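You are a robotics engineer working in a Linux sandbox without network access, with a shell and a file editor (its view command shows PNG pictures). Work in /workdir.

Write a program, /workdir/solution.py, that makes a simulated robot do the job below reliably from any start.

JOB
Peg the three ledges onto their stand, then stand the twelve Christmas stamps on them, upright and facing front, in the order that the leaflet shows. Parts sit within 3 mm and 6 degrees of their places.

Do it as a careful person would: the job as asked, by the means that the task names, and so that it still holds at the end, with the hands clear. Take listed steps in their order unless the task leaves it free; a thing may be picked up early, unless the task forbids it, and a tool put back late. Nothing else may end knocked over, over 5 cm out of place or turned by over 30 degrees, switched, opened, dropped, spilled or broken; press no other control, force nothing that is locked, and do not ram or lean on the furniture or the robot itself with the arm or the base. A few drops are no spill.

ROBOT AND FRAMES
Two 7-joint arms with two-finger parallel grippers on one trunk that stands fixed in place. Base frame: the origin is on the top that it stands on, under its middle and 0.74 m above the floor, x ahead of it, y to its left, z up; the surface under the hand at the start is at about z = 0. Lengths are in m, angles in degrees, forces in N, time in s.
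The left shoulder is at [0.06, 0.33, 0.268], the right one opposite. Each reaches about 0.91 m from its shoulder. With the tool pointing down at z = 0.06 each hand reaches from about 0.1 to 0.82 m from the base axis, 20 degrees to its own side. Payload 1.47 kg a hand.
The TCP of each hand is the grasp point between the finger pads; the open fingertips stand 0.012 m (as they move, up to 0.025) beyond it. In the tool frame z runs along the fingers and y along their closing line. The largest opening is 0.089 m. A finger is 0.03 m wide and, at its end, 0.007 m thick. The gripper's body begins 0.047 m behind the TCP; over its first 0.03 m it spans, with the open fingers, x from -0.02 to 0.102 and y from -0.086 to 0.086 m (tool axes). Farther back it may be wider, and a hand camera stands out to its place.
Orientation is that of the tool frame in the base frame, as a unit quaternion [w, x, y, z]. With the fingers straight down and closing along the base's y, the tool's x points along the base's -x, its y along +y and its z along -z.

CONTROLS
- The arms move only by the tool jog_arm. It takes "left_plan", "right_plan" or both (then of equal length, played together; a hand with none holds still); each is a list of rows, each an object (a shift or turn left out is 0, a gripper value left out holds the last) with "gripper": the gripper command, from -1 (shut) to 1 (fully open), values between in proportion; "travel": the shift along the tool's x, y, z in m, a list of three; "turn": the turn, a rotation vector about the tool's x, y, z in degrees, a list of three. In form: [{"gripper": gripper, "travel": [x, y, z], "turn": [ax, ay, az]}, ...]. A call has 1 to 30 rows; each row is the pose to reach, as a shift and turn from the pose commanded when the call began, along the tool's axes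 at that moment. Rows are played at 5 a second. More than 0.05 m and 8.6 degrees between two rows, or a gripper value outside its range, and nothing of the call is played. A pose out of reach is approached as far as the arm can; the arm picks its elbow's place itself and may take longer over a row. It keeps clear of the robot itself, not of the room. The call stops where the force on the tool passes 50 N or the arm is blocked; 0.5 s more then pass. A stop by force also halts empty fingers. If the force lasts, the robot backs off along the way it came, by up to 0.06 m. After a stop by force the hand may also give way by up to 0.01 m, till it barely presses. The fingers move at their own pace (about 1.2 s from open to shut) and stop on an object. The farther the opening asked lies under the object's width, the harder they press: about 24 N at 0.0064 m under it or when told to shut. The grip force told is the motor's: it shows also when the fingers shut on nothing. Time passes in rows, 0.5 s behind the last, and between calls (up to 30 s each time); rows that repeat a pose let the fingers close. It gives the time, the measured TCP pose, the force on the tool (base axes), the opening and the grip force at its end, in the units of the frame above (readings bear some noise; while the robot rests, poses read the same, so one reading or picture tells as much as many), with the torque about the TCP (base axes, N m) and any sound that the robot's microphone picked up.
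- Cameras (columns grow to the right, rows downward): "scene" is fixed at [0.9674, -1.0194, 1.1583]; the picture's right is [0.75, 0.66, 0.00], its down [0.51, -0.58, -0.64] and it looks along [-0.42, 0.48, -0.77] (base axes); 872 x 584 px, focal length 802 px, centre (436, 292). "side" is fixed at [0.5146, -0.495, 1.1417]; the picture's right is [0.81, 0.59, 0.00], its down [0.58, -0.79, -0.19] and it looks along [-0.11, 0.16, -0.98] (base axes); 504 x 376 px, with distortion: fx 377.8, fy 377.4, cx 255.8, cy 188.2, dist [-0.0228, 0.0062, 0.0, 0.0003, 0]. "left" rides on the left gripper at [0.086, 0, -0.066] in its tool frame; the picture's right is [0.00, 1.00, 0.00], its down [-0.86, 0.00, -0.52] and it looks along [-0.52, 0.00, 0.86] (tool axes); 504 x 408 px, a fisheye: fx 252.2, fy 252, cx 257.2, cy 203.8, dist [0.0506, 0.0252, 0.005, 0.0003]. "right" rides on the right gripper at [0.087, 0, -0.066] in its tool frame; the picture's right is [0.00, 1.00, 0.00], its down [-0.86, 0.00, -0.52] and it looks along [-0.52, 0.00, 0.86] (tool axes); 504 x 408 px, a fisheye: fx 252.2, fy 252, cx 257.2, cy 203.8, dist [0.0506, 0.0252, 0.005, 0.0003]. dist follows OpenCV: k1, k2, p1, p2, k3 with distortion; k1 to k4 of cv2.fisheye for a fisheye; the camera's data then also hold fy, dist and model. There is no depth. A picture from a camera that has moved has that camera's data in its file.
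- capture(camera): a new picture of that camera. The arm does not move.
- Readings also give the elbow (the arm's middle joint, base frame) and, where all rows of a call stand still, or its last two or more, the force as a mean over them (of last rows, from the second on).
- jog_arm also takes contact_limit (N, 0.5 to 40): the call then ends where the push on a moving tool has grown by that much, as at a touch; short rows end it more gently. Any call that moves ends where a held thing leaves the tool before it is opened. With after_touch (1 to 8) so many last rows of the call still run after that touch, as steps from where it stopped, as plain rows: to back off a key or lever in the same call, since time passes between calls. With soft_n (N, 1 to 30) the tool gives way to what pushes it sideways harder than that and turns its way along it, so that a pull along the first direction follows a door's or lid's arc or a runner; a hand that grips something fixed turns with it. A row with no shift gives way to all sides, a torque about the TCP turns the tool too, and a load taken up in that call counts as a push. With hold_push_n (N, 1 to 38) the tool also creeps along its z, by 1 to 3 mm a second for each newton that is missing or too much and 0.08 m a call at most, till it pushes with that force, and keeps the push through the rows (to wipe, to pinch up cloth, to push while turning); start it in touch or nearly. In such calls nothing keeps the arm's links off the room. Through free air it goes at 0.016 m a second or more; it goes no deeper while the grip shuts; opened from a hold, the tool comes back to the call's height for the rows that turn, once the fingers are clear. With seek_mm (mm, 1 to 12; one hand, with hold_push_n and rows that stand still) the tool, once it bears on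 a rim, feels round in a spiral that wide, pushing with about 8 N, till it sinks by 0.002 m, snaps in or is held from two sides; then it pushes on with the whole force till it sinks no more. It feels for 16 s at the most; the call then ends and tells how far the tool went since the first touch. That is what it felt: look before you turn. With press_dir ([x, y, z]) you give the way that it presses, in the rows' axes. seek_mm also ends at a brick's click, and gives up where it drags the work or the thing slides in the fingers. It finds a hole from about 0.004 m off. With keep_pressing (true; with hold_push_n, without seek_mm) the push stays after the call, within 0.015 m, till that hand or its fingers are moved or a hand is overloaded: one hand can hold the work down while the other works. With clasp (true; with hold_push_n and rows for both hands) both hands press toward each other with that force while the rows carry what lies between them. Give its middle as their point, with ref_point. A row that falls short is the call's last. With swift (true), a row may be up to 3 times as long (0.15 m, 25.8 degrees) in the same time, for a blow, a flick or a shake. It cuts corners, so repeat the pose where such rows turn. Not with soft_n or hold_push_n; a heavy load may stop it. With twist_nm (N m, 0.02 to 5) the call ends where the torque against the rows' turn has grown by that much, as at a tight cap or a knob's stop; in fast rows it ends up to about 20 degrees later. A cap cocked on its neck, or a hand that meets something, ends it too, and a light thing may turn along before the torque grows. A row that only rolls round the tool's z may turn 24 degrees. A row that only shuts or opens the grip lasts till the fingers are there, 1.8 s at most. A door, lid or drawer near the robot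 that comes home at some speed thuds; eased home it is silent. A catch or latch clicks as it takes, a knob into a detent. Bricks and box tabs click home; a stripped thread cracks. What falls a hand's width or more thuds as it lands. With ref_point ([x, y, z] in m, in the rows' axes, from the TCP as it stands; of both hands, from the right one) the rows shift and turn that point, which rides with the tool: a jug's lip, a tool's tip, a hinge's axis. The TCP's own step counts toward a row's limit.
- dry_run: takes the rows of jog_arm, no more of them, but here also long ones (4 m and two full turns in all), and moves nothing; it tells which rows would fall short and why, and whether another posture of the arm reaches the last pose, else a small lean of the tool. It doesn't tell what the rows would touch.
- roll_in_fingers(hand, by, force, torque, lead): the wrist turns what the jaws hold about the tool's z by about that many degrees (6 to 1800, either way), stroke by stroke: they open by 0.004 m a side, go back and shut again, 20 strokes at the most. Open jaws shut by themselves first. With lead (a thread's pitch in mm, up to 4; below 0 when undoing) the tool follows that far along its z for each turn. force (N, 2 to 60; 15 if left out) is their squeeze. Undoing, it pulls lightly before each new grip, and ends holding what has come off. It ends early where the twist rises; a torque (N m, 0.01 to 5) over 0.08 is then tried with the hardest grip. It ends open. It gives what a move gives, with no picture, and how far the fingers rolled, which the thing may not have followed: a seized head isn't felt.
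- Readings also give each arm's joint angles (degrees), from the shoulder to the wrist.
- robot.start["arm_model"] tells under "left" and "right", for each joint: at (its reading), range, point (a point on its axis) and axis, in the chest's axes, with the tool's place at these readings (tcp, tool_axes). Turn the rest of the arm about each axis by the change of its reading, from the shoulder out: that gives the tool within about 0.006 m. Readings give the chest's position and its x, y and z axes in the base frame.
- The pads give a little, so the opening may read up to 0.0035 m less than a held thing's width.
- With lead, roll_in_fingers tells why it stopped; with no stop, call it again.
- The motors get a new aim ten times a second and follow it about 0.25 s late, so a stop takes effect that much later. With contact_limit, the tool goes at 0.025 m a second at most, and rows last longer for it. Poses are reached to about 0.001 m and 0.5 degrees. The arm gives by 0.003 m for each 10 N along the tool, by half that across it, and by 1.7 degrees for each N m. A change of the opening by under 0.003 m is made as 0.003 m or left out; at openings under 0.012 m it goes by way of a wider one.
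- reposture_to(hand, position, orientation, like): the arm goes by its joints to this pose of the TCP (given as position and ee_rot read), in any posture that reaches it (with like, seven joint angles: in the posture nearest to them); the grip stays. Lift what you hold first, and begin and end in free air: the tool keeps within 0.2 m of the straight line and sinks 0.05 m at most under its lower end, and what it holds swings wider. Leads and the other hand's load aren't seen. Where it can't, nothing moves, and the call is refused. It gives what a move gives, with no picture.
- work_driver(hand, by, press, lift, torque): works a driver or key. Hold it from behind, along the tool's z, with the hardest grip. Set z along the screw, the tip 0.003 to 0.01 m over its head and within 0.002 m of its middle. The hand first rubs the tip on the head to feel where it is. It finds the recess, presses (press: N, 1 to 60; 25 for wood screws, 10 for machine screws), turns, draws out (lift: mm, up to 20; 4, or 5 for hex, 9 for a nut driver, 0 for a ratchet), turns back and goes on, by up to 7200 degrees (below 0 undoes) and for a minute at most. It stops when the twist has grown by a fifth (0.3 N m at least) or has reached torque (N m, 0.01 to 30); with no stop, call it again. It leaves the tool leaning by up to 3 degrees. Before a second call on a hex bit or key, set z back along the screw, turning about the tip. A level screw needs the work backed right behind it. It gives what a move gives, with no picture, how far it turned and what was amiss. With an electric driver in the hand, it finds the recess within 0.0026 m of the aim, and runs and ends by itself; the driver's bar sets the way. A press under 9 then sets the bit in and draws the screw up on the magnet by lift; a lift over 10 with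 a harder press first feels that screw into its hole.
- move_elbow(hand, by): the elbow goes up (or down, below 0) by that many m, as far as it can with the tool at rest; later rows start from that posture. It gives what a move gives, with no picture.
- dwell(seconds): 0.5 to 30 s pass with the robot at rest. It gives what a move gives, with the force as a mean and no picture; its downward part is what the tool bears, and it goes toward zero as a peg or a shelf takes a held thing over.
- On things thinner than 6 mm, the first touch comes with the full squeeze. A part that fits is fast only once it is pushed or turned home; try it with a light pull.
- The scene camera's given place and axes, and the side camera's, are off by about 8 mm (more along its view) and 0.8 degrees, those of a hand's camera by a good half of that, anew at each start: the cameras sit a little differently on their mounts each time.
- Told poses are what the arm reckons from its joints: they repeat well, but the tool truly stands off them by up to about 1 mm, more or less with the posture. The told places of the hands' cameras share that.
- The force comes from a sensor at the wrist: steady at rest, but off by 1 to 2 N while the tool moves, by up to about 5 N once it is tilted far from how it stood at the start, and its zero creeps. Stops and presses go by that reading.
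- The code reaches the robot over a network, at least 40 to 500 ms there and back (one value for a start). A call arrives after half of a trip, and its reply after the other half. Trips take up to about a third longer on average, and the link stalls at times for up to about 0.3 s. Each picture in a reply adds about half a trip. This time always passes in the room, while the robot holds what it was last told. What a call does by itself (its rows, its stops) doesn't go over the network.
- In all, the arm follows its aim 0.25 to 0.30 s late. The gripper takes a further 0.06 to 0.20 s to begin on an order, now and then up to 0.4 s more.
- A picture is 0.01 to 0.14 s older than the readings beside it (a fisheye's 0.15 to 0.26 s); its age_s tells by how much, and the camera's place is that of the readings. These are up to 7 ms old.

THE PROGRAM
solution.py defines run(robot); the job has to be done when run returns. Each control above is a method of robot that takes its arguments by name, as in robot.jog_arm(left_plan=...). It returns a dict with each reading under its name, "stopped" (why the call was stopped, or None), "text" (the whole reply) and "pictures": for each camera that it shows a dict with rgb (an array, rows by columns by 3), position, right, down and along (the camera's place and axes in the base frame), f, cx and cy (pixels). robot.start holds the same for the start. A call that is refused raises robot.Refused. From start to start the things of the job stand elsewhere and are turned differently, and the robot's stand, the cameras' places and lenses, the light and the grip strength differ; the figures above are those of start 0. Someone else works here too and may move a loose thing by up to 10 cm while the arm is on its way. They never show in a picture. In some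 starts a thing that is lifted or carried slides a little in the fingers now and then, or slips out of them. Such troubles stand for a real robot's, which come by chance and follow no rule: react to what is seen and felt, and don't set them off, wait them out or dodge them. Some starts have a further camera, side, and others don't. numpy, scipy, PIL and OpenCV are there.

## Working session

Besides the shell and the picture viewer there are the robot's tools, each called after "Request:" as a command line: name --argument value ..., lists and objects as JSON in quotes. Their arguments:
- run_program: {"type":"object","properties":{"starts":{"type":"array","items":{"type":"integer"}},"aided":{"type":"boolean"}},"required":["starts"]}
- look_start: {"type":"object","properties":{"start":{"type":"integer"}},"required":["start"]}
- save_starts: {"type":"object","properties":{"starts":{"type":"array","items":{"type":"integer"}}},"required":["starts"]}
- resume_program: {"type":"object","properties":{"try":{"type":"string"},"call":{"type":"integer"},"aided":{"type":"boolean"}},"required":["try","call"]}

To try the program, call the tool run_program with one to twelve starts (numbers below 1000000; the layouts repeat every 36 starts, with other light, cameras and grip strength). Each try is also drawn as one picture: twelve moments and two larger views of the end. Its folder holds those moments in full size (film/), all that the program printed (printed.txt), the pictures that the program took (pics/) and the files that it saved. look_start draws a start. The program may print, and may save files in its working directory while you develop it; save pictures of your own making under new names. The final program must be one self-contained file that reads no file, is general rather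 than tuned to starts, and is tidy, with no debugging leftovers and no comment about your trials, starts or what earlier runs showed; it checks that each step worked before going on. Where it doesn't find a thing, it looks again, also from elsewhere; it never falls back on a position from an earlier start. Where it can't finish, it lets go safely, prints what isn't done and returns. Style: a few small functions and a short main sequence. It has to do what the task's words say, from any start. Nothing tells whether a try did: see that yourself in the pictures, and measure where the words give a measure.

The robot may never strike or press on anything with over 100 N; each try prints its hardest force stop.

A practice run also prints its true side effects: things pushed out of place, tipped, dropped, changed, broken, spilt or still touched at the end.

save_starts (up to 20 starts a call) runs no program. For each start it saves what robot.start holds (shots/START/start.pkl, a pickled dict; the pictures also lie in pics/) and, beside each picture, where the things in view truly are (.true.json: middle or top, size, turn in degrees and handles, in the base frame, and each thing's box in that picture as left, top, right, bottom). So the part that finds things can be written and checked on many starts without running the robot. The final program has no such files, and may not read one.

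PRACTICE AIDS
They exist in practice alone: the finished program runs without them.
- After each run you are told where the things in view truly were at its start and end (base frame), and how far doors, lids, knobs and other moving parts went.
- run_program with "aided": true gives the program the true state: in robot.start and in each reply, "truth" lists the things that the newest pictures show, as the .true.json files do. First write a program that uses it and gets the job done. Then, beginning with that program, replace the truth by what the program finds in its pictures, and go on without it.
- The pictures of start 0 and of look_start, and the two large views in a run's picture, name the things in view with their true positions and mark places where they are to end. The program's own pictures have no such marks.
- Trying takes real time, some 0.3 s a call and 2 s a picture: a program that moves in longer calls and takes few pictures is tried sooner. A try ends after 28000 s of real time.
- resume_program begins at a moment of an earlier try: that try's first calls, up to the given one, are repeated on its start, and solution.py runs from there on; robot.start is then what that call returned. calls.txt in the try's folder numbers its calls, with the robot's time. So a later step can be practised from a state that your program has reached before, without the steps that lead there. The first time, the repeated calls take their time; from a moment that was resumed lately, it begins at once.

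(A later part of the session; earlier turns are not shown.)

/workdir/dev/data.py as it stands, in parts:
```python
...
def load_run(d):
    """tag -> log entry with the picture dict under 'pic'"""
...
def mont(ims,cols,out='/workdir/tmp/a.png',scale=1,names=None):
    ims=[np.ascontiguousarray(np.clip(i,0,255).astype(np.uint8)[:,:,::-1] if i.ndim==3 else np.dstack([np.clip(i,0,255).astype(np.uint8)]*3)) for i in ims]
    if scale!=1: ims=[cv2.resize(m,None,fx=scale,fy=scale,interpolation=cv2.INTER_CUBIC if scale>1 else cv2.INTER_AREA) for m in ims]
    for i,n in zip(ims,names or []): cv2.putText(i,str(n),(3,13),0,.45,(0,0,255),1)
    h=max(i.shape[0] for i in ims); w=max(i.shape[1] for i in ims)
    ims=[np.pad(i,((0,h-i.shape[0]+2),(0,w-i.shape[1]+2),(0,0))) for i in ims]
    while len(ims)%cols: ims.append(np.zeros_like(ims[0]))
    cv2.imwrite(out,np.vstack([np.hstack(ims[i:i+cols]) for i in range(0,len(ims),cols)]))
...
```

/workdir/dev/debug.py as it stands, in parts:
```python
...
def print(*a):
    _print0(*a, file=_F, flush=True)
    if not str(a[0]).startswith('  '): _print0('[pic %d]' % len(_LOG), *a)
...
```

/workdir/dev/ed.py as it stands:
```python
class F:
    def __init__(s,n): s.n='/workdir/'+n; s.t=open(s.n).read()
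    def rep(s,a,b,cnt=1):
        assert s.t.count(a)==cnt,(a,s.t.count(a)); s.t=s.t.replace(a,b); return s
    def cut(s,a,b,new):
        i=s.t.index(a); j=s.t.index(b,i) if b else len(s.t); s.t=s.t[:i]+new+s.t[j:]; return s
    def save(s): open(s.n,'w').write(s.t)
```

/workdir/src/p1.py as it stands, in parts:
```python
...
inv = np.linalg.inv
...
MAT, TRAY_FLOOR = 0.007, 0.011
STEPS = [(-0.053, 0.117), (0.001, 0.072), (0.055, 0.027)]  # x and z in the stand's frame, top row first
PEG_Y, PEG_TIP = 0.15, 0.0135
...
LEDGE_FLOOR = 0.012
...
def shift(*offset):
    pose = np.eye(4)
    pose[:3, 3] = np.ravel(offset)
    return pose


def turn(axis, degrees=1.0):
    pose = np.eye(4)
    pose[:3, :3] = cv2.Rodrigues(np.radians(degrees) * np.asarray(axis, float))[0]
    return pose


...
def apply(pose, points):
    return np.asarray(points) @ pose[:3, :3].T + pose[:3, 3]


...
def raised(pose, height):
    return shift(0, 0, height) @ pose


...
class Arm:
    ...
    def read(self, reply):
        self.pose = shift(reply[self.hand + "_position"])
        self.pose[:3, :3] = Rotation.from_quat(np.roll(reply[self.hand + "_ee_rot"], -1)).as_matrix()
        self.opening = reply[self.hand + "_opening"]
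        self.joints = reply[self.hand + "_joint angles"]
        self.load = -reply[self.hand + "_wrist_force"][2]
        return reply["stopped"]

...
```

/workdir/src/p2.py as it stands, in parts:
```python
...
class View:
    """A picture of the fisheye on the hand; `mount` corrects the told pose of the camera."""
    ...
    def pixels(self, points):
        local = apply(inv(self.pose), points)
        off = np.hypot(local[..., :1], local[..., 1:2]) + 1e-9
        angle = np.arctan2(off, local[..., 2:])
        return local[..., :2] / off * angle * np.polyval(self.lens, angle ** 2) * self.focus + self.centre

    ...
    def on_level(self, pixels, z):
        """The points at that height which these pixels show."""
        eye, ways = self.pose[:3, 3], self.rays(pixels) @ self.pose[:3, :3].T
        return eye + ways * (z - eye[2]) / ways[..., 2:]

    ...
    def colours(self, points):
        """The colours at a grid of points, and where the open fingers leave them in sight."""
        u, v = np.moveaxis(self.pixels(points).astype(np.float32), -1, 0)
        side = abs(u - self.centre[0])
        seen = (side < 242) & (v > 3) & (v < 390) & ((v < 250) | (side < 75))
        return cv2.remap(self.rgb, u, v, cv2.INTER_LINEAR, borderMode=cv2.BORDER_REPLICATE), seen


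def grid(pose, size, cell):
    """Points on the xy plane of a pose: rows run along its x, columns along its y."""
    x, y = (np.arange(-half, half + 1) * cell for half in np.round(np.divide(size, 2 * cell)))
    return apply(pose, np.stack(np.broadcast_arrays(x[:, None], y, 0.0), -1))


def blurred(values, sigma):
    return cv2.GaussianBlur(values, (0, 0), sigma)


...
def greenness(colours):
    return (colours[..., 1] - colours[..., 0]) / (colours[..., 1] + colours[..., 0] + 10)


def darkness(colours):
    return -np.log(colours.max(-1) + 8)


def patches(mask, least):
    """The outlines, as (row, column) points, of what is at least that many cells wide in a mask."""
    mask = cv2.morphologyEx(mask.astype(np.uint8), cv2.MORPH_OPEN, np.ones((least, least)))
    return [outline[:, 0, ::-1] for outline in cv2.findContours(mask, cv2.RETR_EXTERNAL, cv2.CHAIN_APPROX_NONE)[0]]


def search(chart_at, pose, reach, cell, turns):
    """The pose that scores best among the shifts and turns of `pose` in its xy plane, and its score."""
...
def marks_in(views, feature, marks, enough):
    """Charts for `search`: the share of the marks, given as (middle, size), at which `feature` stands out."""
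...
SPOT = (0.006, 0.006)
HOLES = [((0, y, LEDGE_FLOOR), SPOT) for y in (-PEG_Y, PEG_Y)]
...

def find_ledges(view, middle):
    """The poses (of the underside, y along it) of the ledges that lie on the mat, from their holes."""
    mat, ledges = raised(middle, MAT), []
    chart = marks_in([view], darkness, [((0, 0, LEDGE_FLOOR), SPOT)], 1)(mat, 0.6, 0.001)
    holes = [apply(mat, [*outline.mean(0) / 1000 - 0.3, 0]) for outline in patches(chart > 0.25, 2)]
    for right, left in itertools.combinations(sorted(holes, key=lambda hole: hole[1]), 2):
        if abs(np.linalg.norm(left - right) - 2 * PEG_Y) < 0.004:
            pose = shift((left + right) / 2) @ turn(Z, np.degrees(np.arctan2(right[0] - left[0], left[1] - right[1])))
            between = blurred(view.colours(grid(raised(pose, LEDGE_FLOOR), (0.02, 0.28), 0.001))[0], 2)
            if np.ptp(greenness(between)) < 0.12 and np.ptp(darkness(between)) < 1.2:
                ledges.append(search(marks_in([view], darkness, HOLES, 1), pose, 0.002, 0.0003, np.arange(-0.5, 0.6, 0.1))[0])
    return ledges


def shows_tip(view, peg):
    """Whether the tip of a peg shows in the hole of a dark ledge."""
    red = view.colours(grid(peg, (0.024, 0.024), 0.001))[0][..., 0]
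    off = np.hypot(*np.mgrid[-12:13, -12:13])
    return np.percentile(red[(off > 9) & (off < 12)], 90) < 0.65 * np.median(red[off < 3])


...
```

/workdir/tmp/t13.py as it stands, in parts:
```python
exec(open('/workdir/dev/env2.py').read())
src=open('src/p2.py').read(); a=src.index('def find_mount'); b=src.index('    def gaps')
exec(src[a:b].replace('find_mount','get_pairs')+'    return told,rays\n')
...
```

View /workdir/tmp/a.png

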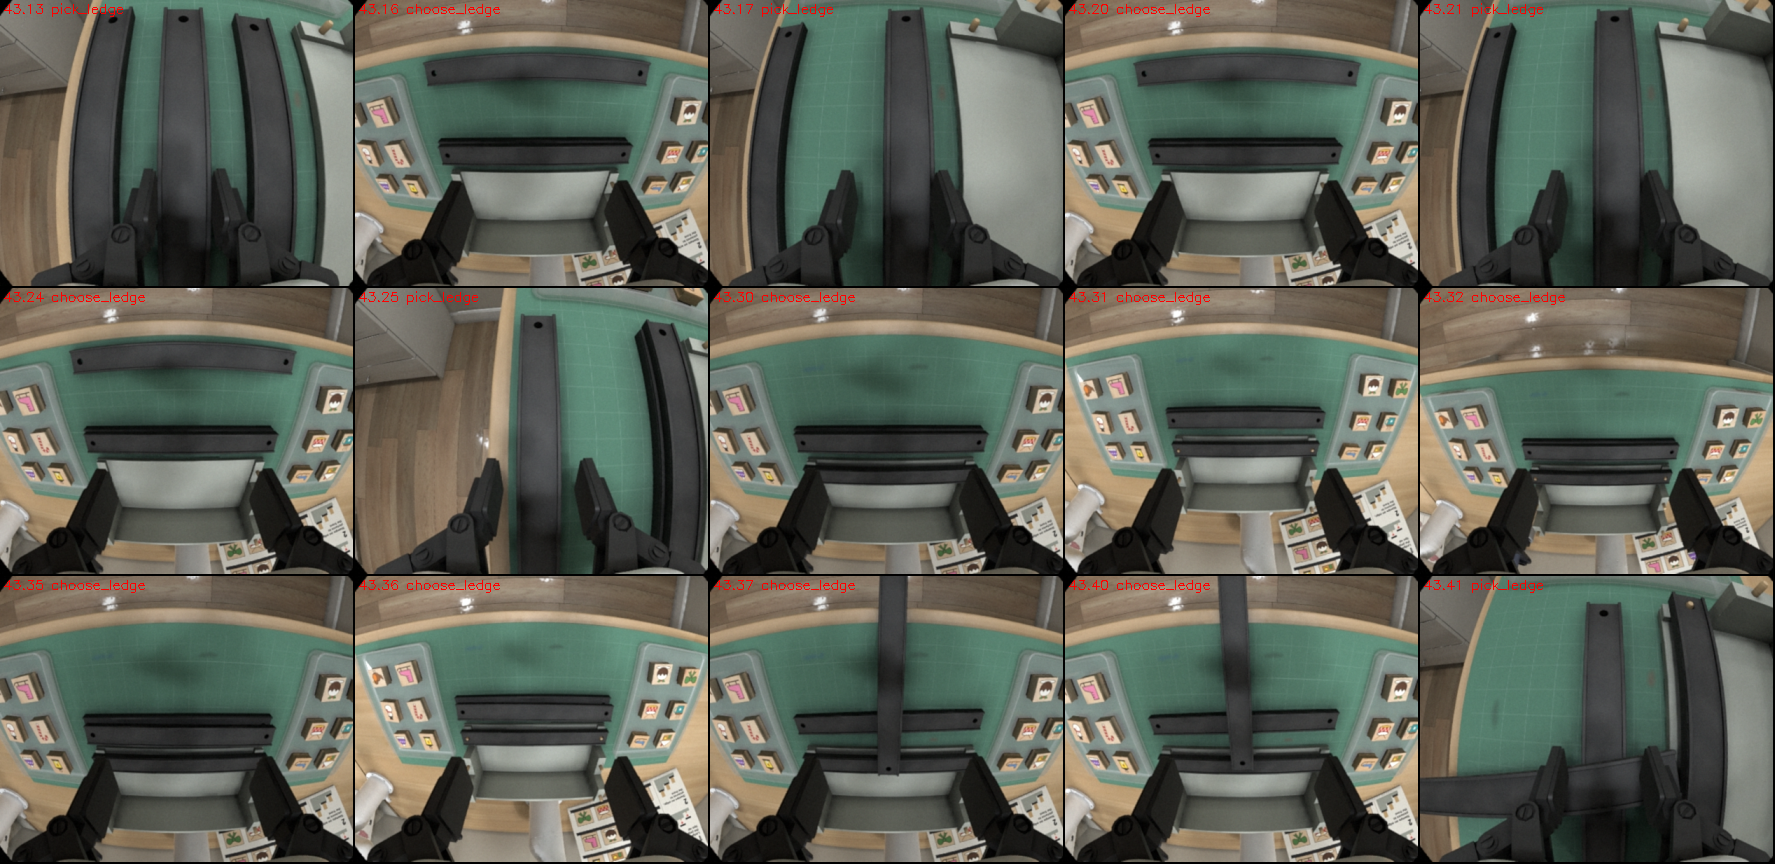

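```bash
cd /workdir && python - <<'EOF'
exec(open('/workdir/dev/ed.py').read())
F('src/p2.py').cut('def find_ledges','def shows_tip','''def find_ledges(view, middle):
    """The poses (of the underside, y along it) of loose ledges, from their holes, whose gap also tells the height."""
    level, eye, ledges = raised(middle, MAT + LEDGE_FLOOR), view.pose[:3, 3], []
    chart = marks_in([view], darkness, [((0, 0, 0), SPOT)], 1)(level, 0.7, 0.001)
    holes = [apply(level, [*outline.mean(0) / 1000 - 0.35, 0]) for outline in patches(chart > 0.25, 2)]
    for right, left in itertools.combinations(sorted(holes, key=lambda hole: hole[1]), 2):
        x, y, z = eye + ((left + right) / 2 - eye) * 2 * PEG_Y / np.linalg.norm(left - right) - Z * LEDGE_FLOOR
        if MAT - 0.005 < z < 0.15:
            pose = shift(x, y, z if z > MAT + 0.005 else MAT) @ turn(Z, np.degrees(np.arctan2(*(left - right)[:2] * [-1, 1])))
            between = blurred(view.colours(grid(raised(pose, LEDGE_FLOOR), (0.02, 0.28), 0.001))[0], 2)
            if np.ptp(greenness(between)) < 0.12 and np.ptp(darkness(between)) < 1.2:
                ledges.append(search(marks_in([view], darkness, HOLES, 1), pose, 0.002, 0.0003, np.arange(-0.5, 0.6, 0.1))[0])
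    return ledges


''').save()
EOF
cat > dev/t12.py <<'EOF'
import sys; A=sys.argv[1:]
exec(open('/workdir/dev/env2.py').read())
cv2.setNumThreads(1)
for d in sorted(sum((glob.glob('/workdir/runs/%s*'%a) for a in A),[])):
    D=list(load_run(d).values()); M=np.array(D[-1]['mount']); out=[]
    for k,e in enumerate(D):
        if not('choose_ledge' in e['who'] or ('019' in d and e['who']=='look')) or not e['truth']: continue
        S=np.array(e['stand']); v=View(e['pic'],M); F=find_ledges(v,S@shift(0.1,0,0))
        T=[t for t in e['truth'] if t['name']=='stamp ledge']; used=set(); s=''
        for f in F:
            c=apply(f,[0,0,.0075]); j=int(np.argmin([np.linalg.norm(c-t['centre']) for t in T])); err=(c-T[j]['centre'])*1000; rel=(apply(inv(S),c)*1000).round().astype(int).tolist()
            if np.linalg.norm(err)>12: s+=' FALSE%s'%rel
            else:
                used.add(j)
                if T[j]['centre'][2]>0.016 or np.linalg.norm(err)>2: s+=' ok%s%s'%(rel,err.round().astype(int).tolist())
        for j,t in enumerate(T):
            rel=apply(inv(S),t['centre'])*1000
            if j not in used and not any(abs(rel[0]-x*1000)<3 and abs(rel[2]-z*1000-7.5)<2 for x,z in STEPS) and (t['centre'][2]>0.016 or v.pose[2,2]<-0.7): s+=' MISS%s t%d'%(rel.round().astype(int).tolist(),t['tilt'])
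        if s: print(d[14:],k,'FRONT' if v.pose[2,2]>-0.7 else '',s[:230])
EOF
export OMP_NUM_THREADS=1; (python dev/t12.py 019 > tmp/o1.txt & python dev/t12.py 021 020 > tmp/o2.txt; wait); cat tmp/o1.txt tmp/o2.txt | head -70
```

```text
019_start0 29 FRONT  ok[-2, 0, 89][-2, 0, 9] FALSE[15, 0, 90] FALSE[13, 1, 88] FALSE[28, 1, 87] FALSE[46, -21, 21] ok[59, -8, 37][4, -8, 2] FALSE[50, 1, 46] ok[118, 4, 14][-2, 1, -1]
019_start28 25 FRONT  ok[116, -16, 14][10, 0, -1]
019_start28 38 FRONT  FALSE[14, -4, 87] ok[-2, 0, 89][-2, -1, 9] FALSE[15, 2, 88] FALSE[50, -1, 47]
019_start29 35 FRONT  FALSE[17, -4, 88] ok[-1, 0, 89][-2, 1, 9] ok[7, 0, 89][6, 0, 9] FALSE[16, 4, 87] FALSE[22, 3, 87] ok[9, 1, 82][9, 1, 2] FALSE[-10, 5, 84] ok[-2, 5, 84][-2, 5, 4] FALSE[48, -20, 23] ok[61, -8, 39][6, -8, 4] FALSE[50, 0, 47]
019_start30 11   FALSE[71, 6, 14]
019_start30 28 FRONT  FALSE[-60, -57, 37] FALSE[31, -2, 86] FALSE[16, 1, 89] FALSE[21, 1, 89] FALSE[-90, -57, 31] FALSE[15, -1, 86] ok[-4, 2, 87][-5, 3, 7] ok[3, 2, 87][3, 3, 7] FALSE[42, -26, 14] FALSE[51, 1, 47] FALSE[63, 7, 41] FALSE[-29, 28, 54] F
019_start31 16 FRONT  FALSE[-90, -210, 26] ok[128, 3, 14][-1, -2, -1] FALSE[19, 21, 49] FALSE[32, 21, 53]
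019_start31 24   ok[260, -5, 14][-1, -2, -1] ok[128, 3, 14][-1, -2, -1]
019_start31 29 FRONT  FALSE[62, -9, 39]
019_start31 42 FRONT  FALSE[16, -6, 87] ok[0, -2, 90][-1, -2, 10] ok[8, -1, 90][7, -2, 10] FALSE[16, 3, 87] FALSE[41, -31, 14] FALSE[45, -26, 20] ok[61, -10, 38][5, -10, 3] FALSE[51, -1, 48] ok[136, 2, 14][-2, -2, -1]
019_start31 43   ok[136, 2, 14][-2, -2, -1]
019_start31 44   ok[136, 2, 14][-2, -2, -1]
019_start31 48   ok[136, 3, 14][-2, -2, -1]
019_start32 28 FRONT  FALSE[-106, -75, 24] FALSE[-51, -37, 57] FALSE[-21, -15, 76] ok[0, -1, 89][-1, 0, 9] FALSE[-82, -73, 22] FALSE[-33, -36, 55] FALSE[-4, -14, 75] FALSE[15, 1, 88] FALSE[-42, -27, 46] FALSE[-11, -6, 67] FALSE[9, 9, 81] FALSE[51, 0, 
019_start35 11   ok[129, 2, 14][1, -2, -1]
019_start35 29 FRONT  FALSE[11, -10, 82] FALSE[15, -4, 88] ok[0, -2, 89][-1, -3, 9] FALSE[17, -10, 81] FALSE[21, -4, 86] ok[7, -2, 88][7, -2, 8] FALSE[15, -1, 86] FALSE[50, -3, 46] ok[63, 3, 40][8, 3, 5]
020_start2 23   MISS[128, 5, 15] t0
020_start2 24   FALSE[128, 5, 14] MISS[141, 5, 15] t0
021_start40 11   ok[260, -4, 14][-2, 1, -1] ok[194, 0, 14][-2, 1, -1] ok[129, 5, 14][-1, 2, -1]
021_start40 16   ok[259, -4, 14][-2, 1, -1] ok[128, 4, 14][-2, 1, -1]
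021_start40 22   ok[260, -4, 14][-2, 1, -1]
021_start40 28   ok[259, -5, 14][-2, 1, -1] ok[128, 3, 14][-2, 1, -1]
021_start43 16   ok[127, 0, 29][1, 1, 1] FALSE[149, 2, 31] FALSE[139, 15, 14] MISS[129, 4, 15] t0
021_start43 20   ok[128, -1, 28][0, 1, 0] FALSE[140, -9, 14] FALSE[139, 14, 14] MISS[131, 3, 15] t0
021_start43 24   ok[128, 0, 28][0, 1, 0] ok[138, 0, 29][11, 1, 1] MISS[130, 4, 15] t0
021_start43 30   ok[128, 0, 29][0, 1, 1] FALSE[140, -12, 14] MISS[130, 4, 15] t0
021_start43 31   ok[128, 0, 28][0, 1, 0] MISS[130, 4, 15] t0
021_start43 32   FALSE[146, -6, 23] ok[128, 0, 28][0, 2, 0] MISS[130, 4, 15] t0
021_start43 35   FALSE[101, -7, 36] ok[117, -6, 38][-1, -4, 9] FALSE[115, 0, 46] FALSE[103, -1, 29] ok[118, 0, 29][1, 1, 0] MISS[131, 4, 15] t0
021_start43 36   ok[132, -7, 14][2, -11, -1] FALSE[130, -1, 31] FALSE[121, -7, 14] ok[118, 0, 29][1, 2, 0] ok[123, 7, 14][-8, 3, -1]
021_start43 37   MISS[215, 0, 27] t9
021_start43 40   MISS[227, 12, 25] t9
021_start43 44   MISS[238, 32, 20] t6
021_start43 48   MISS[239, 31, 20] t6
```

```bash
cd /workdir && cat > dev/t13.py <<'EOF'
import sys; A=sys.argv[1:]
exec(open('/workdir/dev/env2.py').read())
cv2.setNumThreads(1)
off=np.hypot(*np.mgrid[-9:10,-9:10]); ring=((off>7.5)&(off<8.7)).astype(np.uint8)
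true=[];false=[]; ims=[]
for d in sorted(sum((glob.glob('/workdir/runs/%s*'%a) for a in A),[])):
    D=list(load_run(d).values()); M=np.array(D[-1]['mount'])
    for k,e in enumerate(D):
        if not('choose_ledge' in e['who'] or ('019' in d and e['who']=='look')) or not e['truth']: continue
        S=np.array(e['stand']); v=View(e['pic'],M); level=S@shift(0.1,0,MAT+LEDGE_FLOOR); pts=grid(level,(0.6,0.6),0.001)
        col,seen=v.colours(pts); dark=blurred(darkness(col),1.5); depth=(dark-cv2.dilate(dark,ring))*seen
        T=[t for t in e['truth'] if t['name']=='stamp ledge']; rest=depth.copy(); fr='F' if v.pose[2,2]>-0.7 else 'M'
        for t in T:
            rel=apply(inv(S),t['centre'])*1000
            if any(abs(rel[0]-x*1000)<3 and abs(rel[2]-z*1000-7.5)<2 for x,z in STEPS): continue
            for y in (-.15,.15):
                h=apply(shift(t['centre'])@turn(Z,t['yaw']-90),[0,y,.0045]); q=apply(inv(level),v.on_level(v.pixels(h),level[2,3]))[:2]*1000+300; r,c=q.round().astype(int)
                if min(r,c)<8 or max(r,c)>590 or not seen[r,c]: continue
                true.append((round(float(depth[r-7:r+8,c-7:c+8].max()),2),fr,d[14:],k,int(rel[0]),int(rel[2]),t['tilt'])); rest[r-9:r+10,c-9:c+10]=0
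        rest[:,:100]=0; rest[:,-100:]=0
        false.append((len(patches(rest>0.1,2)),len(patches(rest>0.2,2)),fr))
        if fr=='F' and len(ims)<8 or d.endswith('start43') and k in (16,35): ims+= [col[100:480,60:540]*2,np.clip(depth*500,0,255)[100:480,60:540]]
for fr in 'MF':
    t=sorted(x for x in true if x[1]==fr); print(fr,len(t),[x[0] for x in t[::len(t)//10]]); print(t[:14]); print('false',np.mean([f[:2] for f in false if f[2]==fr],0))
mont(ims[:12],4,scale=.8)
EOF
python dev/t13.py 019 021
```

```text
M 438 [-0.21, 1.02, 1.17, 1.29, 1.35, 1.39, 1.44, 1.49, 1.54, 1.61, 1.75]
[(-0.21, 'M', '021_start43', 24, 130, 15, 0), (-0.12, 'M', '021_start43', 30, 130, 15, 0), (-0.07, 'M', '021_start43', 16, 129, 15, 0), (-0.07, 'M', '021_start43', 30, 130, 15, 0), (-0.04, 'M', '021_start43', 32, 130, 15, 0), (-0.03, 'M', '021_start43', 20, 130, 15, 0), (-0.03, 'M', '021_start43', 40, 226, 25, 9), (-0.02, 'M', '021_start43', 24, 130, 15, 0), (-0.02, 'M', '021_start43', 32, 130, 15, 0), (-0.02, 'M', '021_start43', 37, 214, 27, 9), (-0.02, 'M', '021_start43', 48, 239, 20, 6), (-0.01, 'M', '021_start43', 44, 238, 20, 6), (0.01, 'M', '021_start43', 36, 130, 15, 0), (0.04, 'M', '021_start43', 20, 130, 15, 0)]
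false [0.47 0.05]
F 15 [0.12, 1.11, 1.19, 1.26, 1.33, 1.35, 1.45, 1.51, 1.54, 1.56, 1.63, 1.64, 1.7, 1.71, 1.75]
[(0.12, 'F', '019_start28', 38, 134, 15, 0), (1.11, 'F', '019_start28', 25, 105, 15, 0), (1.19, 'F', '019_start0', 29, 120, 15, 180), (1.26, 'F', '019_start32', 28, 127, 15, 0), (1.33, 'F', '019_start31', 42, 138, 15, 180), (1.35, 'F', '019_start30', 28, 125, 15, 0), (1.45, 'F', '019_start28', 25, 105, 15, 0), (1.51, 'F', '019_start31', 16, 128, 15, 0), (1.54, 'F', '019_start0', 29, 120, 15, 180), (1.56, 'F', '019_start31', 29, 129, 15, 0), (1.63, 'F', '019_start32', 28, 127, 15, 0), (1.64, 'F', '019_start30', 28, 125, 15, 0), (1.7, 'F', '019_start31', 42, 138, 15, 180), (1.71, 'F', '019_start31', 16, 128, 15, 0)]
false [1.1 0.2]
```

View /workdir/tmp/a.png

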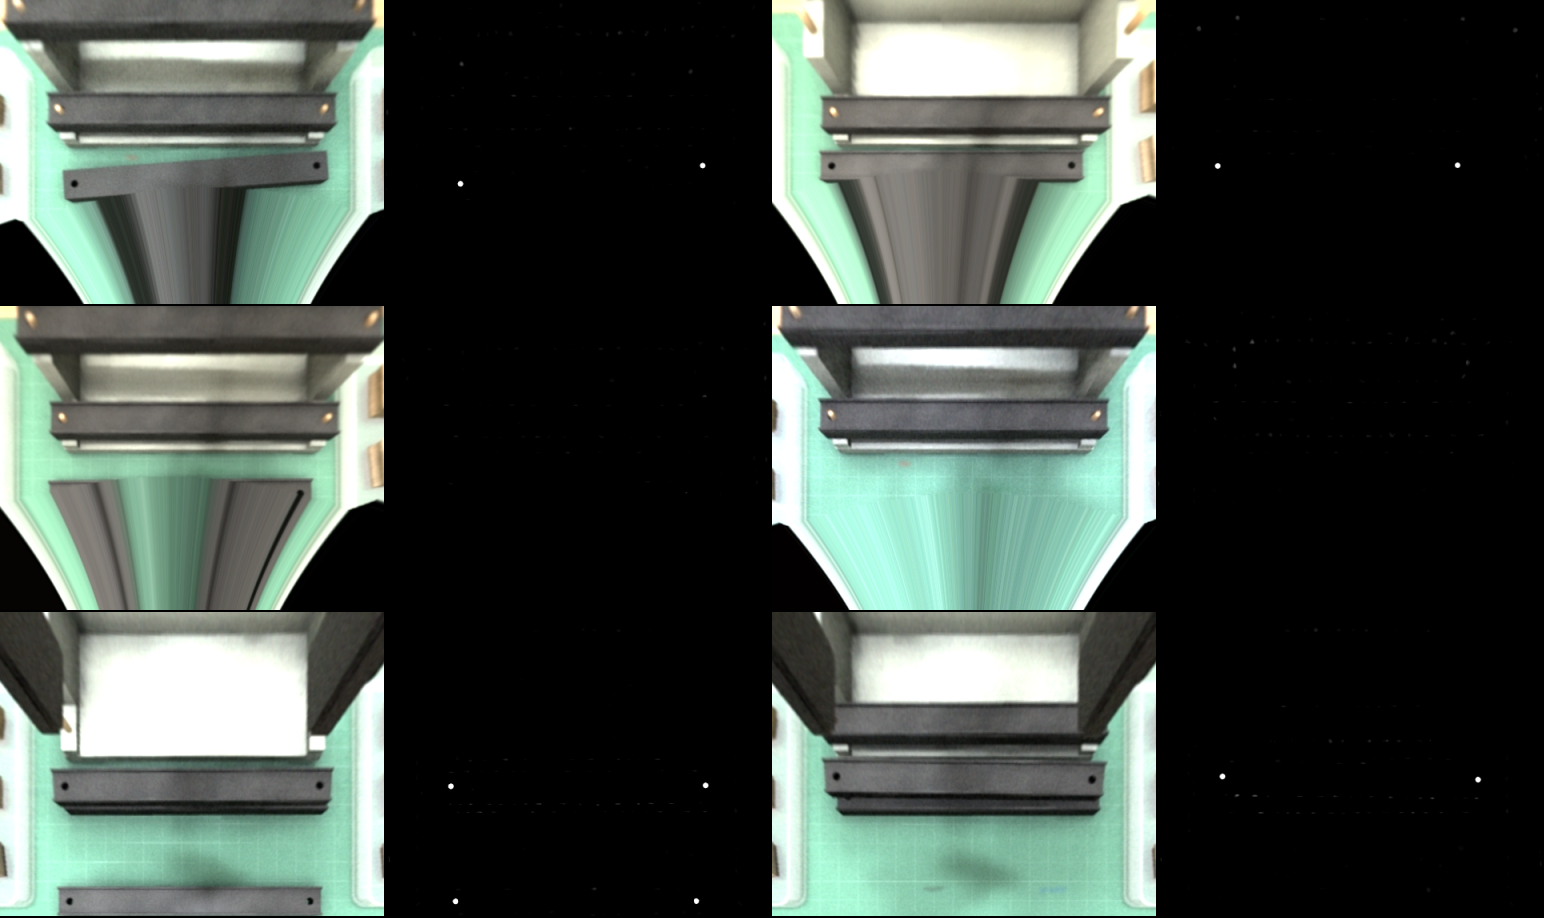

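```bash
cd /workdir && ls && cat build.sh && wc -l src/*.py && cat src/p1.py
```

```text
build.sh
dev
pics
runs
shots
solution.py
src
src_016
start0
tmp
#!/bin/bash
cd /workdir; cat src/p1.py src/p2.py src/p3.py > solution.py
[ "$1" = dev ] && cat dev/debug.py >> solution.py
python -c "import ast;ast.parse(open('/workdir/solution.py').read())" && wc -l solution.py
  198 src/p1.py
  319 src/p2.py
  465 src/p3.py
  982 total
"""Pegs three ledges onto their stand and stands twelve stamps on them in the leaflet's order.

The right arm does the work, guided by the camera on its hand. Lengths are in m, angles in degrees.
"""
import contextlib
import itertools

import cv2
import numpy as np
from scipy.optimize import least_squares
from scipy.spatial.transform import Rotation

X, Y, Z = np.eye(3)
inv = np.linalg.inv

FULL_OPENING = 0.0888
MAT, TRAY_FLOOR = 0.007, 0.011
STEPS = [(-0.053, 0.117), (0.001, 0.072), (0.055, 0.027)]  # x and z in the stand's frame, top row first
PEG_Y, PEG_TIP = 0.15, 0.0135
LEDGE = np.array([0.036, 0.328, 0.015])
LEDGE_FLOOR = 0.012
TRAY_WALLS = [wall for side in (-1, 1)
              for wall in (((side * 0.1445, 0), (0.003, 0.202)), ((0, side * 0.0995), (0.292, 0.003)))]
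THICKNESS, SPACING = 0.024, 0.071  # of a stamp, and from stamp to stamp on a ledge
BAR_LENGTH, BAR_PITCH, DRAWN_SCALE = 0.302, 0.085, 1.3  # the ledges and stamps as the leaflet draws them


class Trouble(Exception):
    """A step did not work out."""


# ---------------------------------------------------------------- poses (4 x 4) and boxes

def shift(*offset):
    pose = np.eye(4)
    pose[:3, 3] = np.ravel(offset)
    return pose


def turn(axis, degrees=1.0):
    pose = np.eye(4)
    pose[:3, :3] = cv2.Rodrigues(np.radians(degrees) * np.asarray(axis, float))[0]
    return pose


def nudge(change):
    """The pose for three shifts in mm and three turns in degrees."""
    return shift(np.asarray(change[:3]) / 1000) @ turn(change[3:])


def tool(x, y, z, heading=0, tilt=0):
    """A hand pose with the camera toward `heading` and the fingers leaning that way by `tilt`."""
    return shift(x, y, z) @ turn(Z, heading) @ turn(Y, -tilt) @ turn(X, 180)


def apply(pose, points):
    return np.asarray(points) @ pose[:3, :3].T + pose[:3, 3]


def turn_of(pose):
    return Rotation.from_matrix(pose[:3, :3]).as_rotvec(degrees=True)


def heading_of(pose):
    return np.degrees(np.arctan2(-pose[0, 1], pose[1, 1]))


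def near(a, b, length, degrees=180):
    way = inv(a) @ b
    return np.linalg.norm(way[:3, 3]) < length and np.linalg.norm(turn_of(way)) <= degrees


def raised(pose, height):
    return shift(0, 0, height) @ pose


def box_points(low, high, count):
    return np.array(list(itertools.product(*np.linspace(low, high, count).T)))


def clearance(points, boxes):
    """The least distance from points to boxes, given as (pose, size); below zero inside one."""
    beyond = np.array([abs(apply(inv(pose), points)) - np.divide(size, 2) for pose, size in boxes])
    return (np.linalg.norm(beyond.clip(0), axis=-1) + beyond.max(-1).clip(None, 0)).min()


# ---------------------------------------------------------------- the arm

def finger_reach(opening):
    """How far the fingertips stand beyond the TCP."""
    return np.sqrt(0.055 ** 2 - (opening / 2 - 0.009) ** 2) - 0.03


def pinch(width, *place):
    """The hand pose that puts the fingertips, shut to `width`, at a place given as for `tool`."""
    return tool(*place) @ shift(0, 0, -finger_reach(width))


def hand_points(opening, width):
    """Points (tool frame) of the fingers as they shut to `width`, the gripper's body, the camera and the wrist."""
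    tip, side = finger_reach(width), opening / 2
    half = np.vstack([box_points((-0.015, width / 2, tip - 0.03), (0.015, side + 0.007, tip), 7),
                      box_points((-0.008, side, tip - 0.045), (0.008, side + 0.0145, tip - 0.01), 5),
                      box_points((-0.015, side, -0.047), (0.015, side + 0.025, tip - 0.045), 3),
                      box_points((-0.02, 0, -0.077), (0.02, side + 0.042, -0.047), 3),
                      box_points((0.02, 0, -0.1), (0.102, 0.03, -0.047), 3),
                      box_points((-0.065, 0, -0.25), (0.045, 0.045, -0.1), 4)])
    return np.vstack([half, half * [1, -1, 1]])


class Arm:
    LOW = np.array([-130, -50, -45, 20, -150, 15, -168.])
    HIGH = np.array([130, 100, 45, 171, 150, 160, 168.])

    def __init__(self, robot, hand):
        self.robot, self.hand = robot, hand
        self.model = robot.start["arm_model"][hand]
        self.chest = shift(robot.start["chest position"])
        self.chest[:3, :3] = np.transpose(robot.start["chest axes"])
        self.read(robot.start)
        self.aim = self.pose

    def read(self, reply):
        self.pose = shift(reply[self.hand + "_position"])
        self.pose[:3, :3] = Rotation.from_quat(np.roll(reply[self.hand + "_ee_rot"], -1)).as_matrix()
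        self.opening = reply[self.hand + "_opening"]
        self.joints = reply[self.hand + "_joint angles"]
        self.load = -reply[self.hand + "_wrist_force"][2]
        return reply["stopped"]

    def forward(self, joints):
        pose = self.chest
        for angle, at, point, axis in zip(joints, *(self.model[key] for key in ("at", "point", "axis"))):
            pose = pose @ shift(point) @ turn(axis, angle - at) @ shift(np.negative(point))
        end = shift(self.model["tcp"])
        end[:3, :3] = np.transpose(self.model["tool_axes"])
        return pose @ end

    def posture(self, pose):
        """Joint angles for a pose, elbow up and well within the limits, or None."""
        def miss(joints):
            error = inv(pose) @ self.forward(joints)
            return np.r_[error[:3, 3] * 1000, turn_of(error) * 5, joints[2] * 0.005]

        reach = apply(pose, [0, 0, -0.25]) - apply(self.chest, self.model["point"][0])
        swivel = np.degrees(np.arctan2(reach[1], reach[0]))
        twist = swivel - heading_of(pose @ turn(X, 180))
        for bend in (0, -np.copysign(90, twist)):
            seed = np.clip([swivel, 10, 0, 130, bend, 60, twist - bend], self.LOW + 1, self.HIGH - 1)
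            fit = least_squares(miss, seed, bounds=(self.LOW, self.HIGH), max_nfev=60)
            if np.linalg.norm(fit.fun[:6]) < 1:
                return fit.x
        return None

    def reaches(self, *poses):
        return all(self.posture(pose) is not None for pose in poses)

    def swing(self, pose, joints):
        """Goes by the joints to a pose in free air."""
        quaternion = np.roll(Rotation.from_matrix(pose[:3, :3]).as_quat(), 1)
        stopped = self.read(self.robot.reposture_to(hand=self.hand, position=pose[:3, 3].tolist(),
                                                    orientation=quaternion.tolist(), like=joints.tolist()))
        self.aim = self.pose if stopped else pose
        if stopped:
            raise Trouble(stopped)

    def go(self, pose, opening=None, step=0.025, rest=0, **options):
        """Goes straight to a pose, or with contact_limit as far as a touch."""
        share = 0
        while share < 1:
            way = inv(self.aim) @ pose
            travel, swivel = way[:3, 3], turn_of(way)
            count = int(max(np.linalg.norm(travel) / step, np.linalg.norm(swivel) / 8)) + 1
            shares = np.arange(1, min(count, 30 - rest) + 1) / count
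            share = shares[-1]
            grip = {} if opening is None else {"gripper": min(2 * float(opening) / FULL_OPENING - 1, 1)}
            rows = [{"travel": (travel * part).tolist(), "turn": (swivel * part).tolist(), **grip}
                    for part in [*shares, *[share] * rest]]
            stopped = self.read(self.robot.jog_arm(**{self.hand + "_plan": rows}, **options))
            if stopped and "row's line" in stopped:
                self.aim = self.aim @ shift(travel * ((inv(self.aim) @ self.pose)[:3, 3] @ travel) / (travel @ travel))
                return
            if stopped:
                self.aim = self.pose
                raise Trouble(stopped)
            self.aim = self.aim @ shift(travel * share) @ turn(swivel * share)

    def feel(self, pose, limit, slack):
        """Goes gently toward a pose, past brief touches; tells whether it got within `slack` of it."""
        for _ in range(6):
            before = self.pose
            self.go(pose, step=0.0025, contact_limit=limit)
            if near(self.pose, pose, slack) or near(self.pose, before, 0.0005):
                break
        return near(self.pose, pose, slack)

    def grip(self, opening):
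        self.go(self.aim, opening, rest=3)
```

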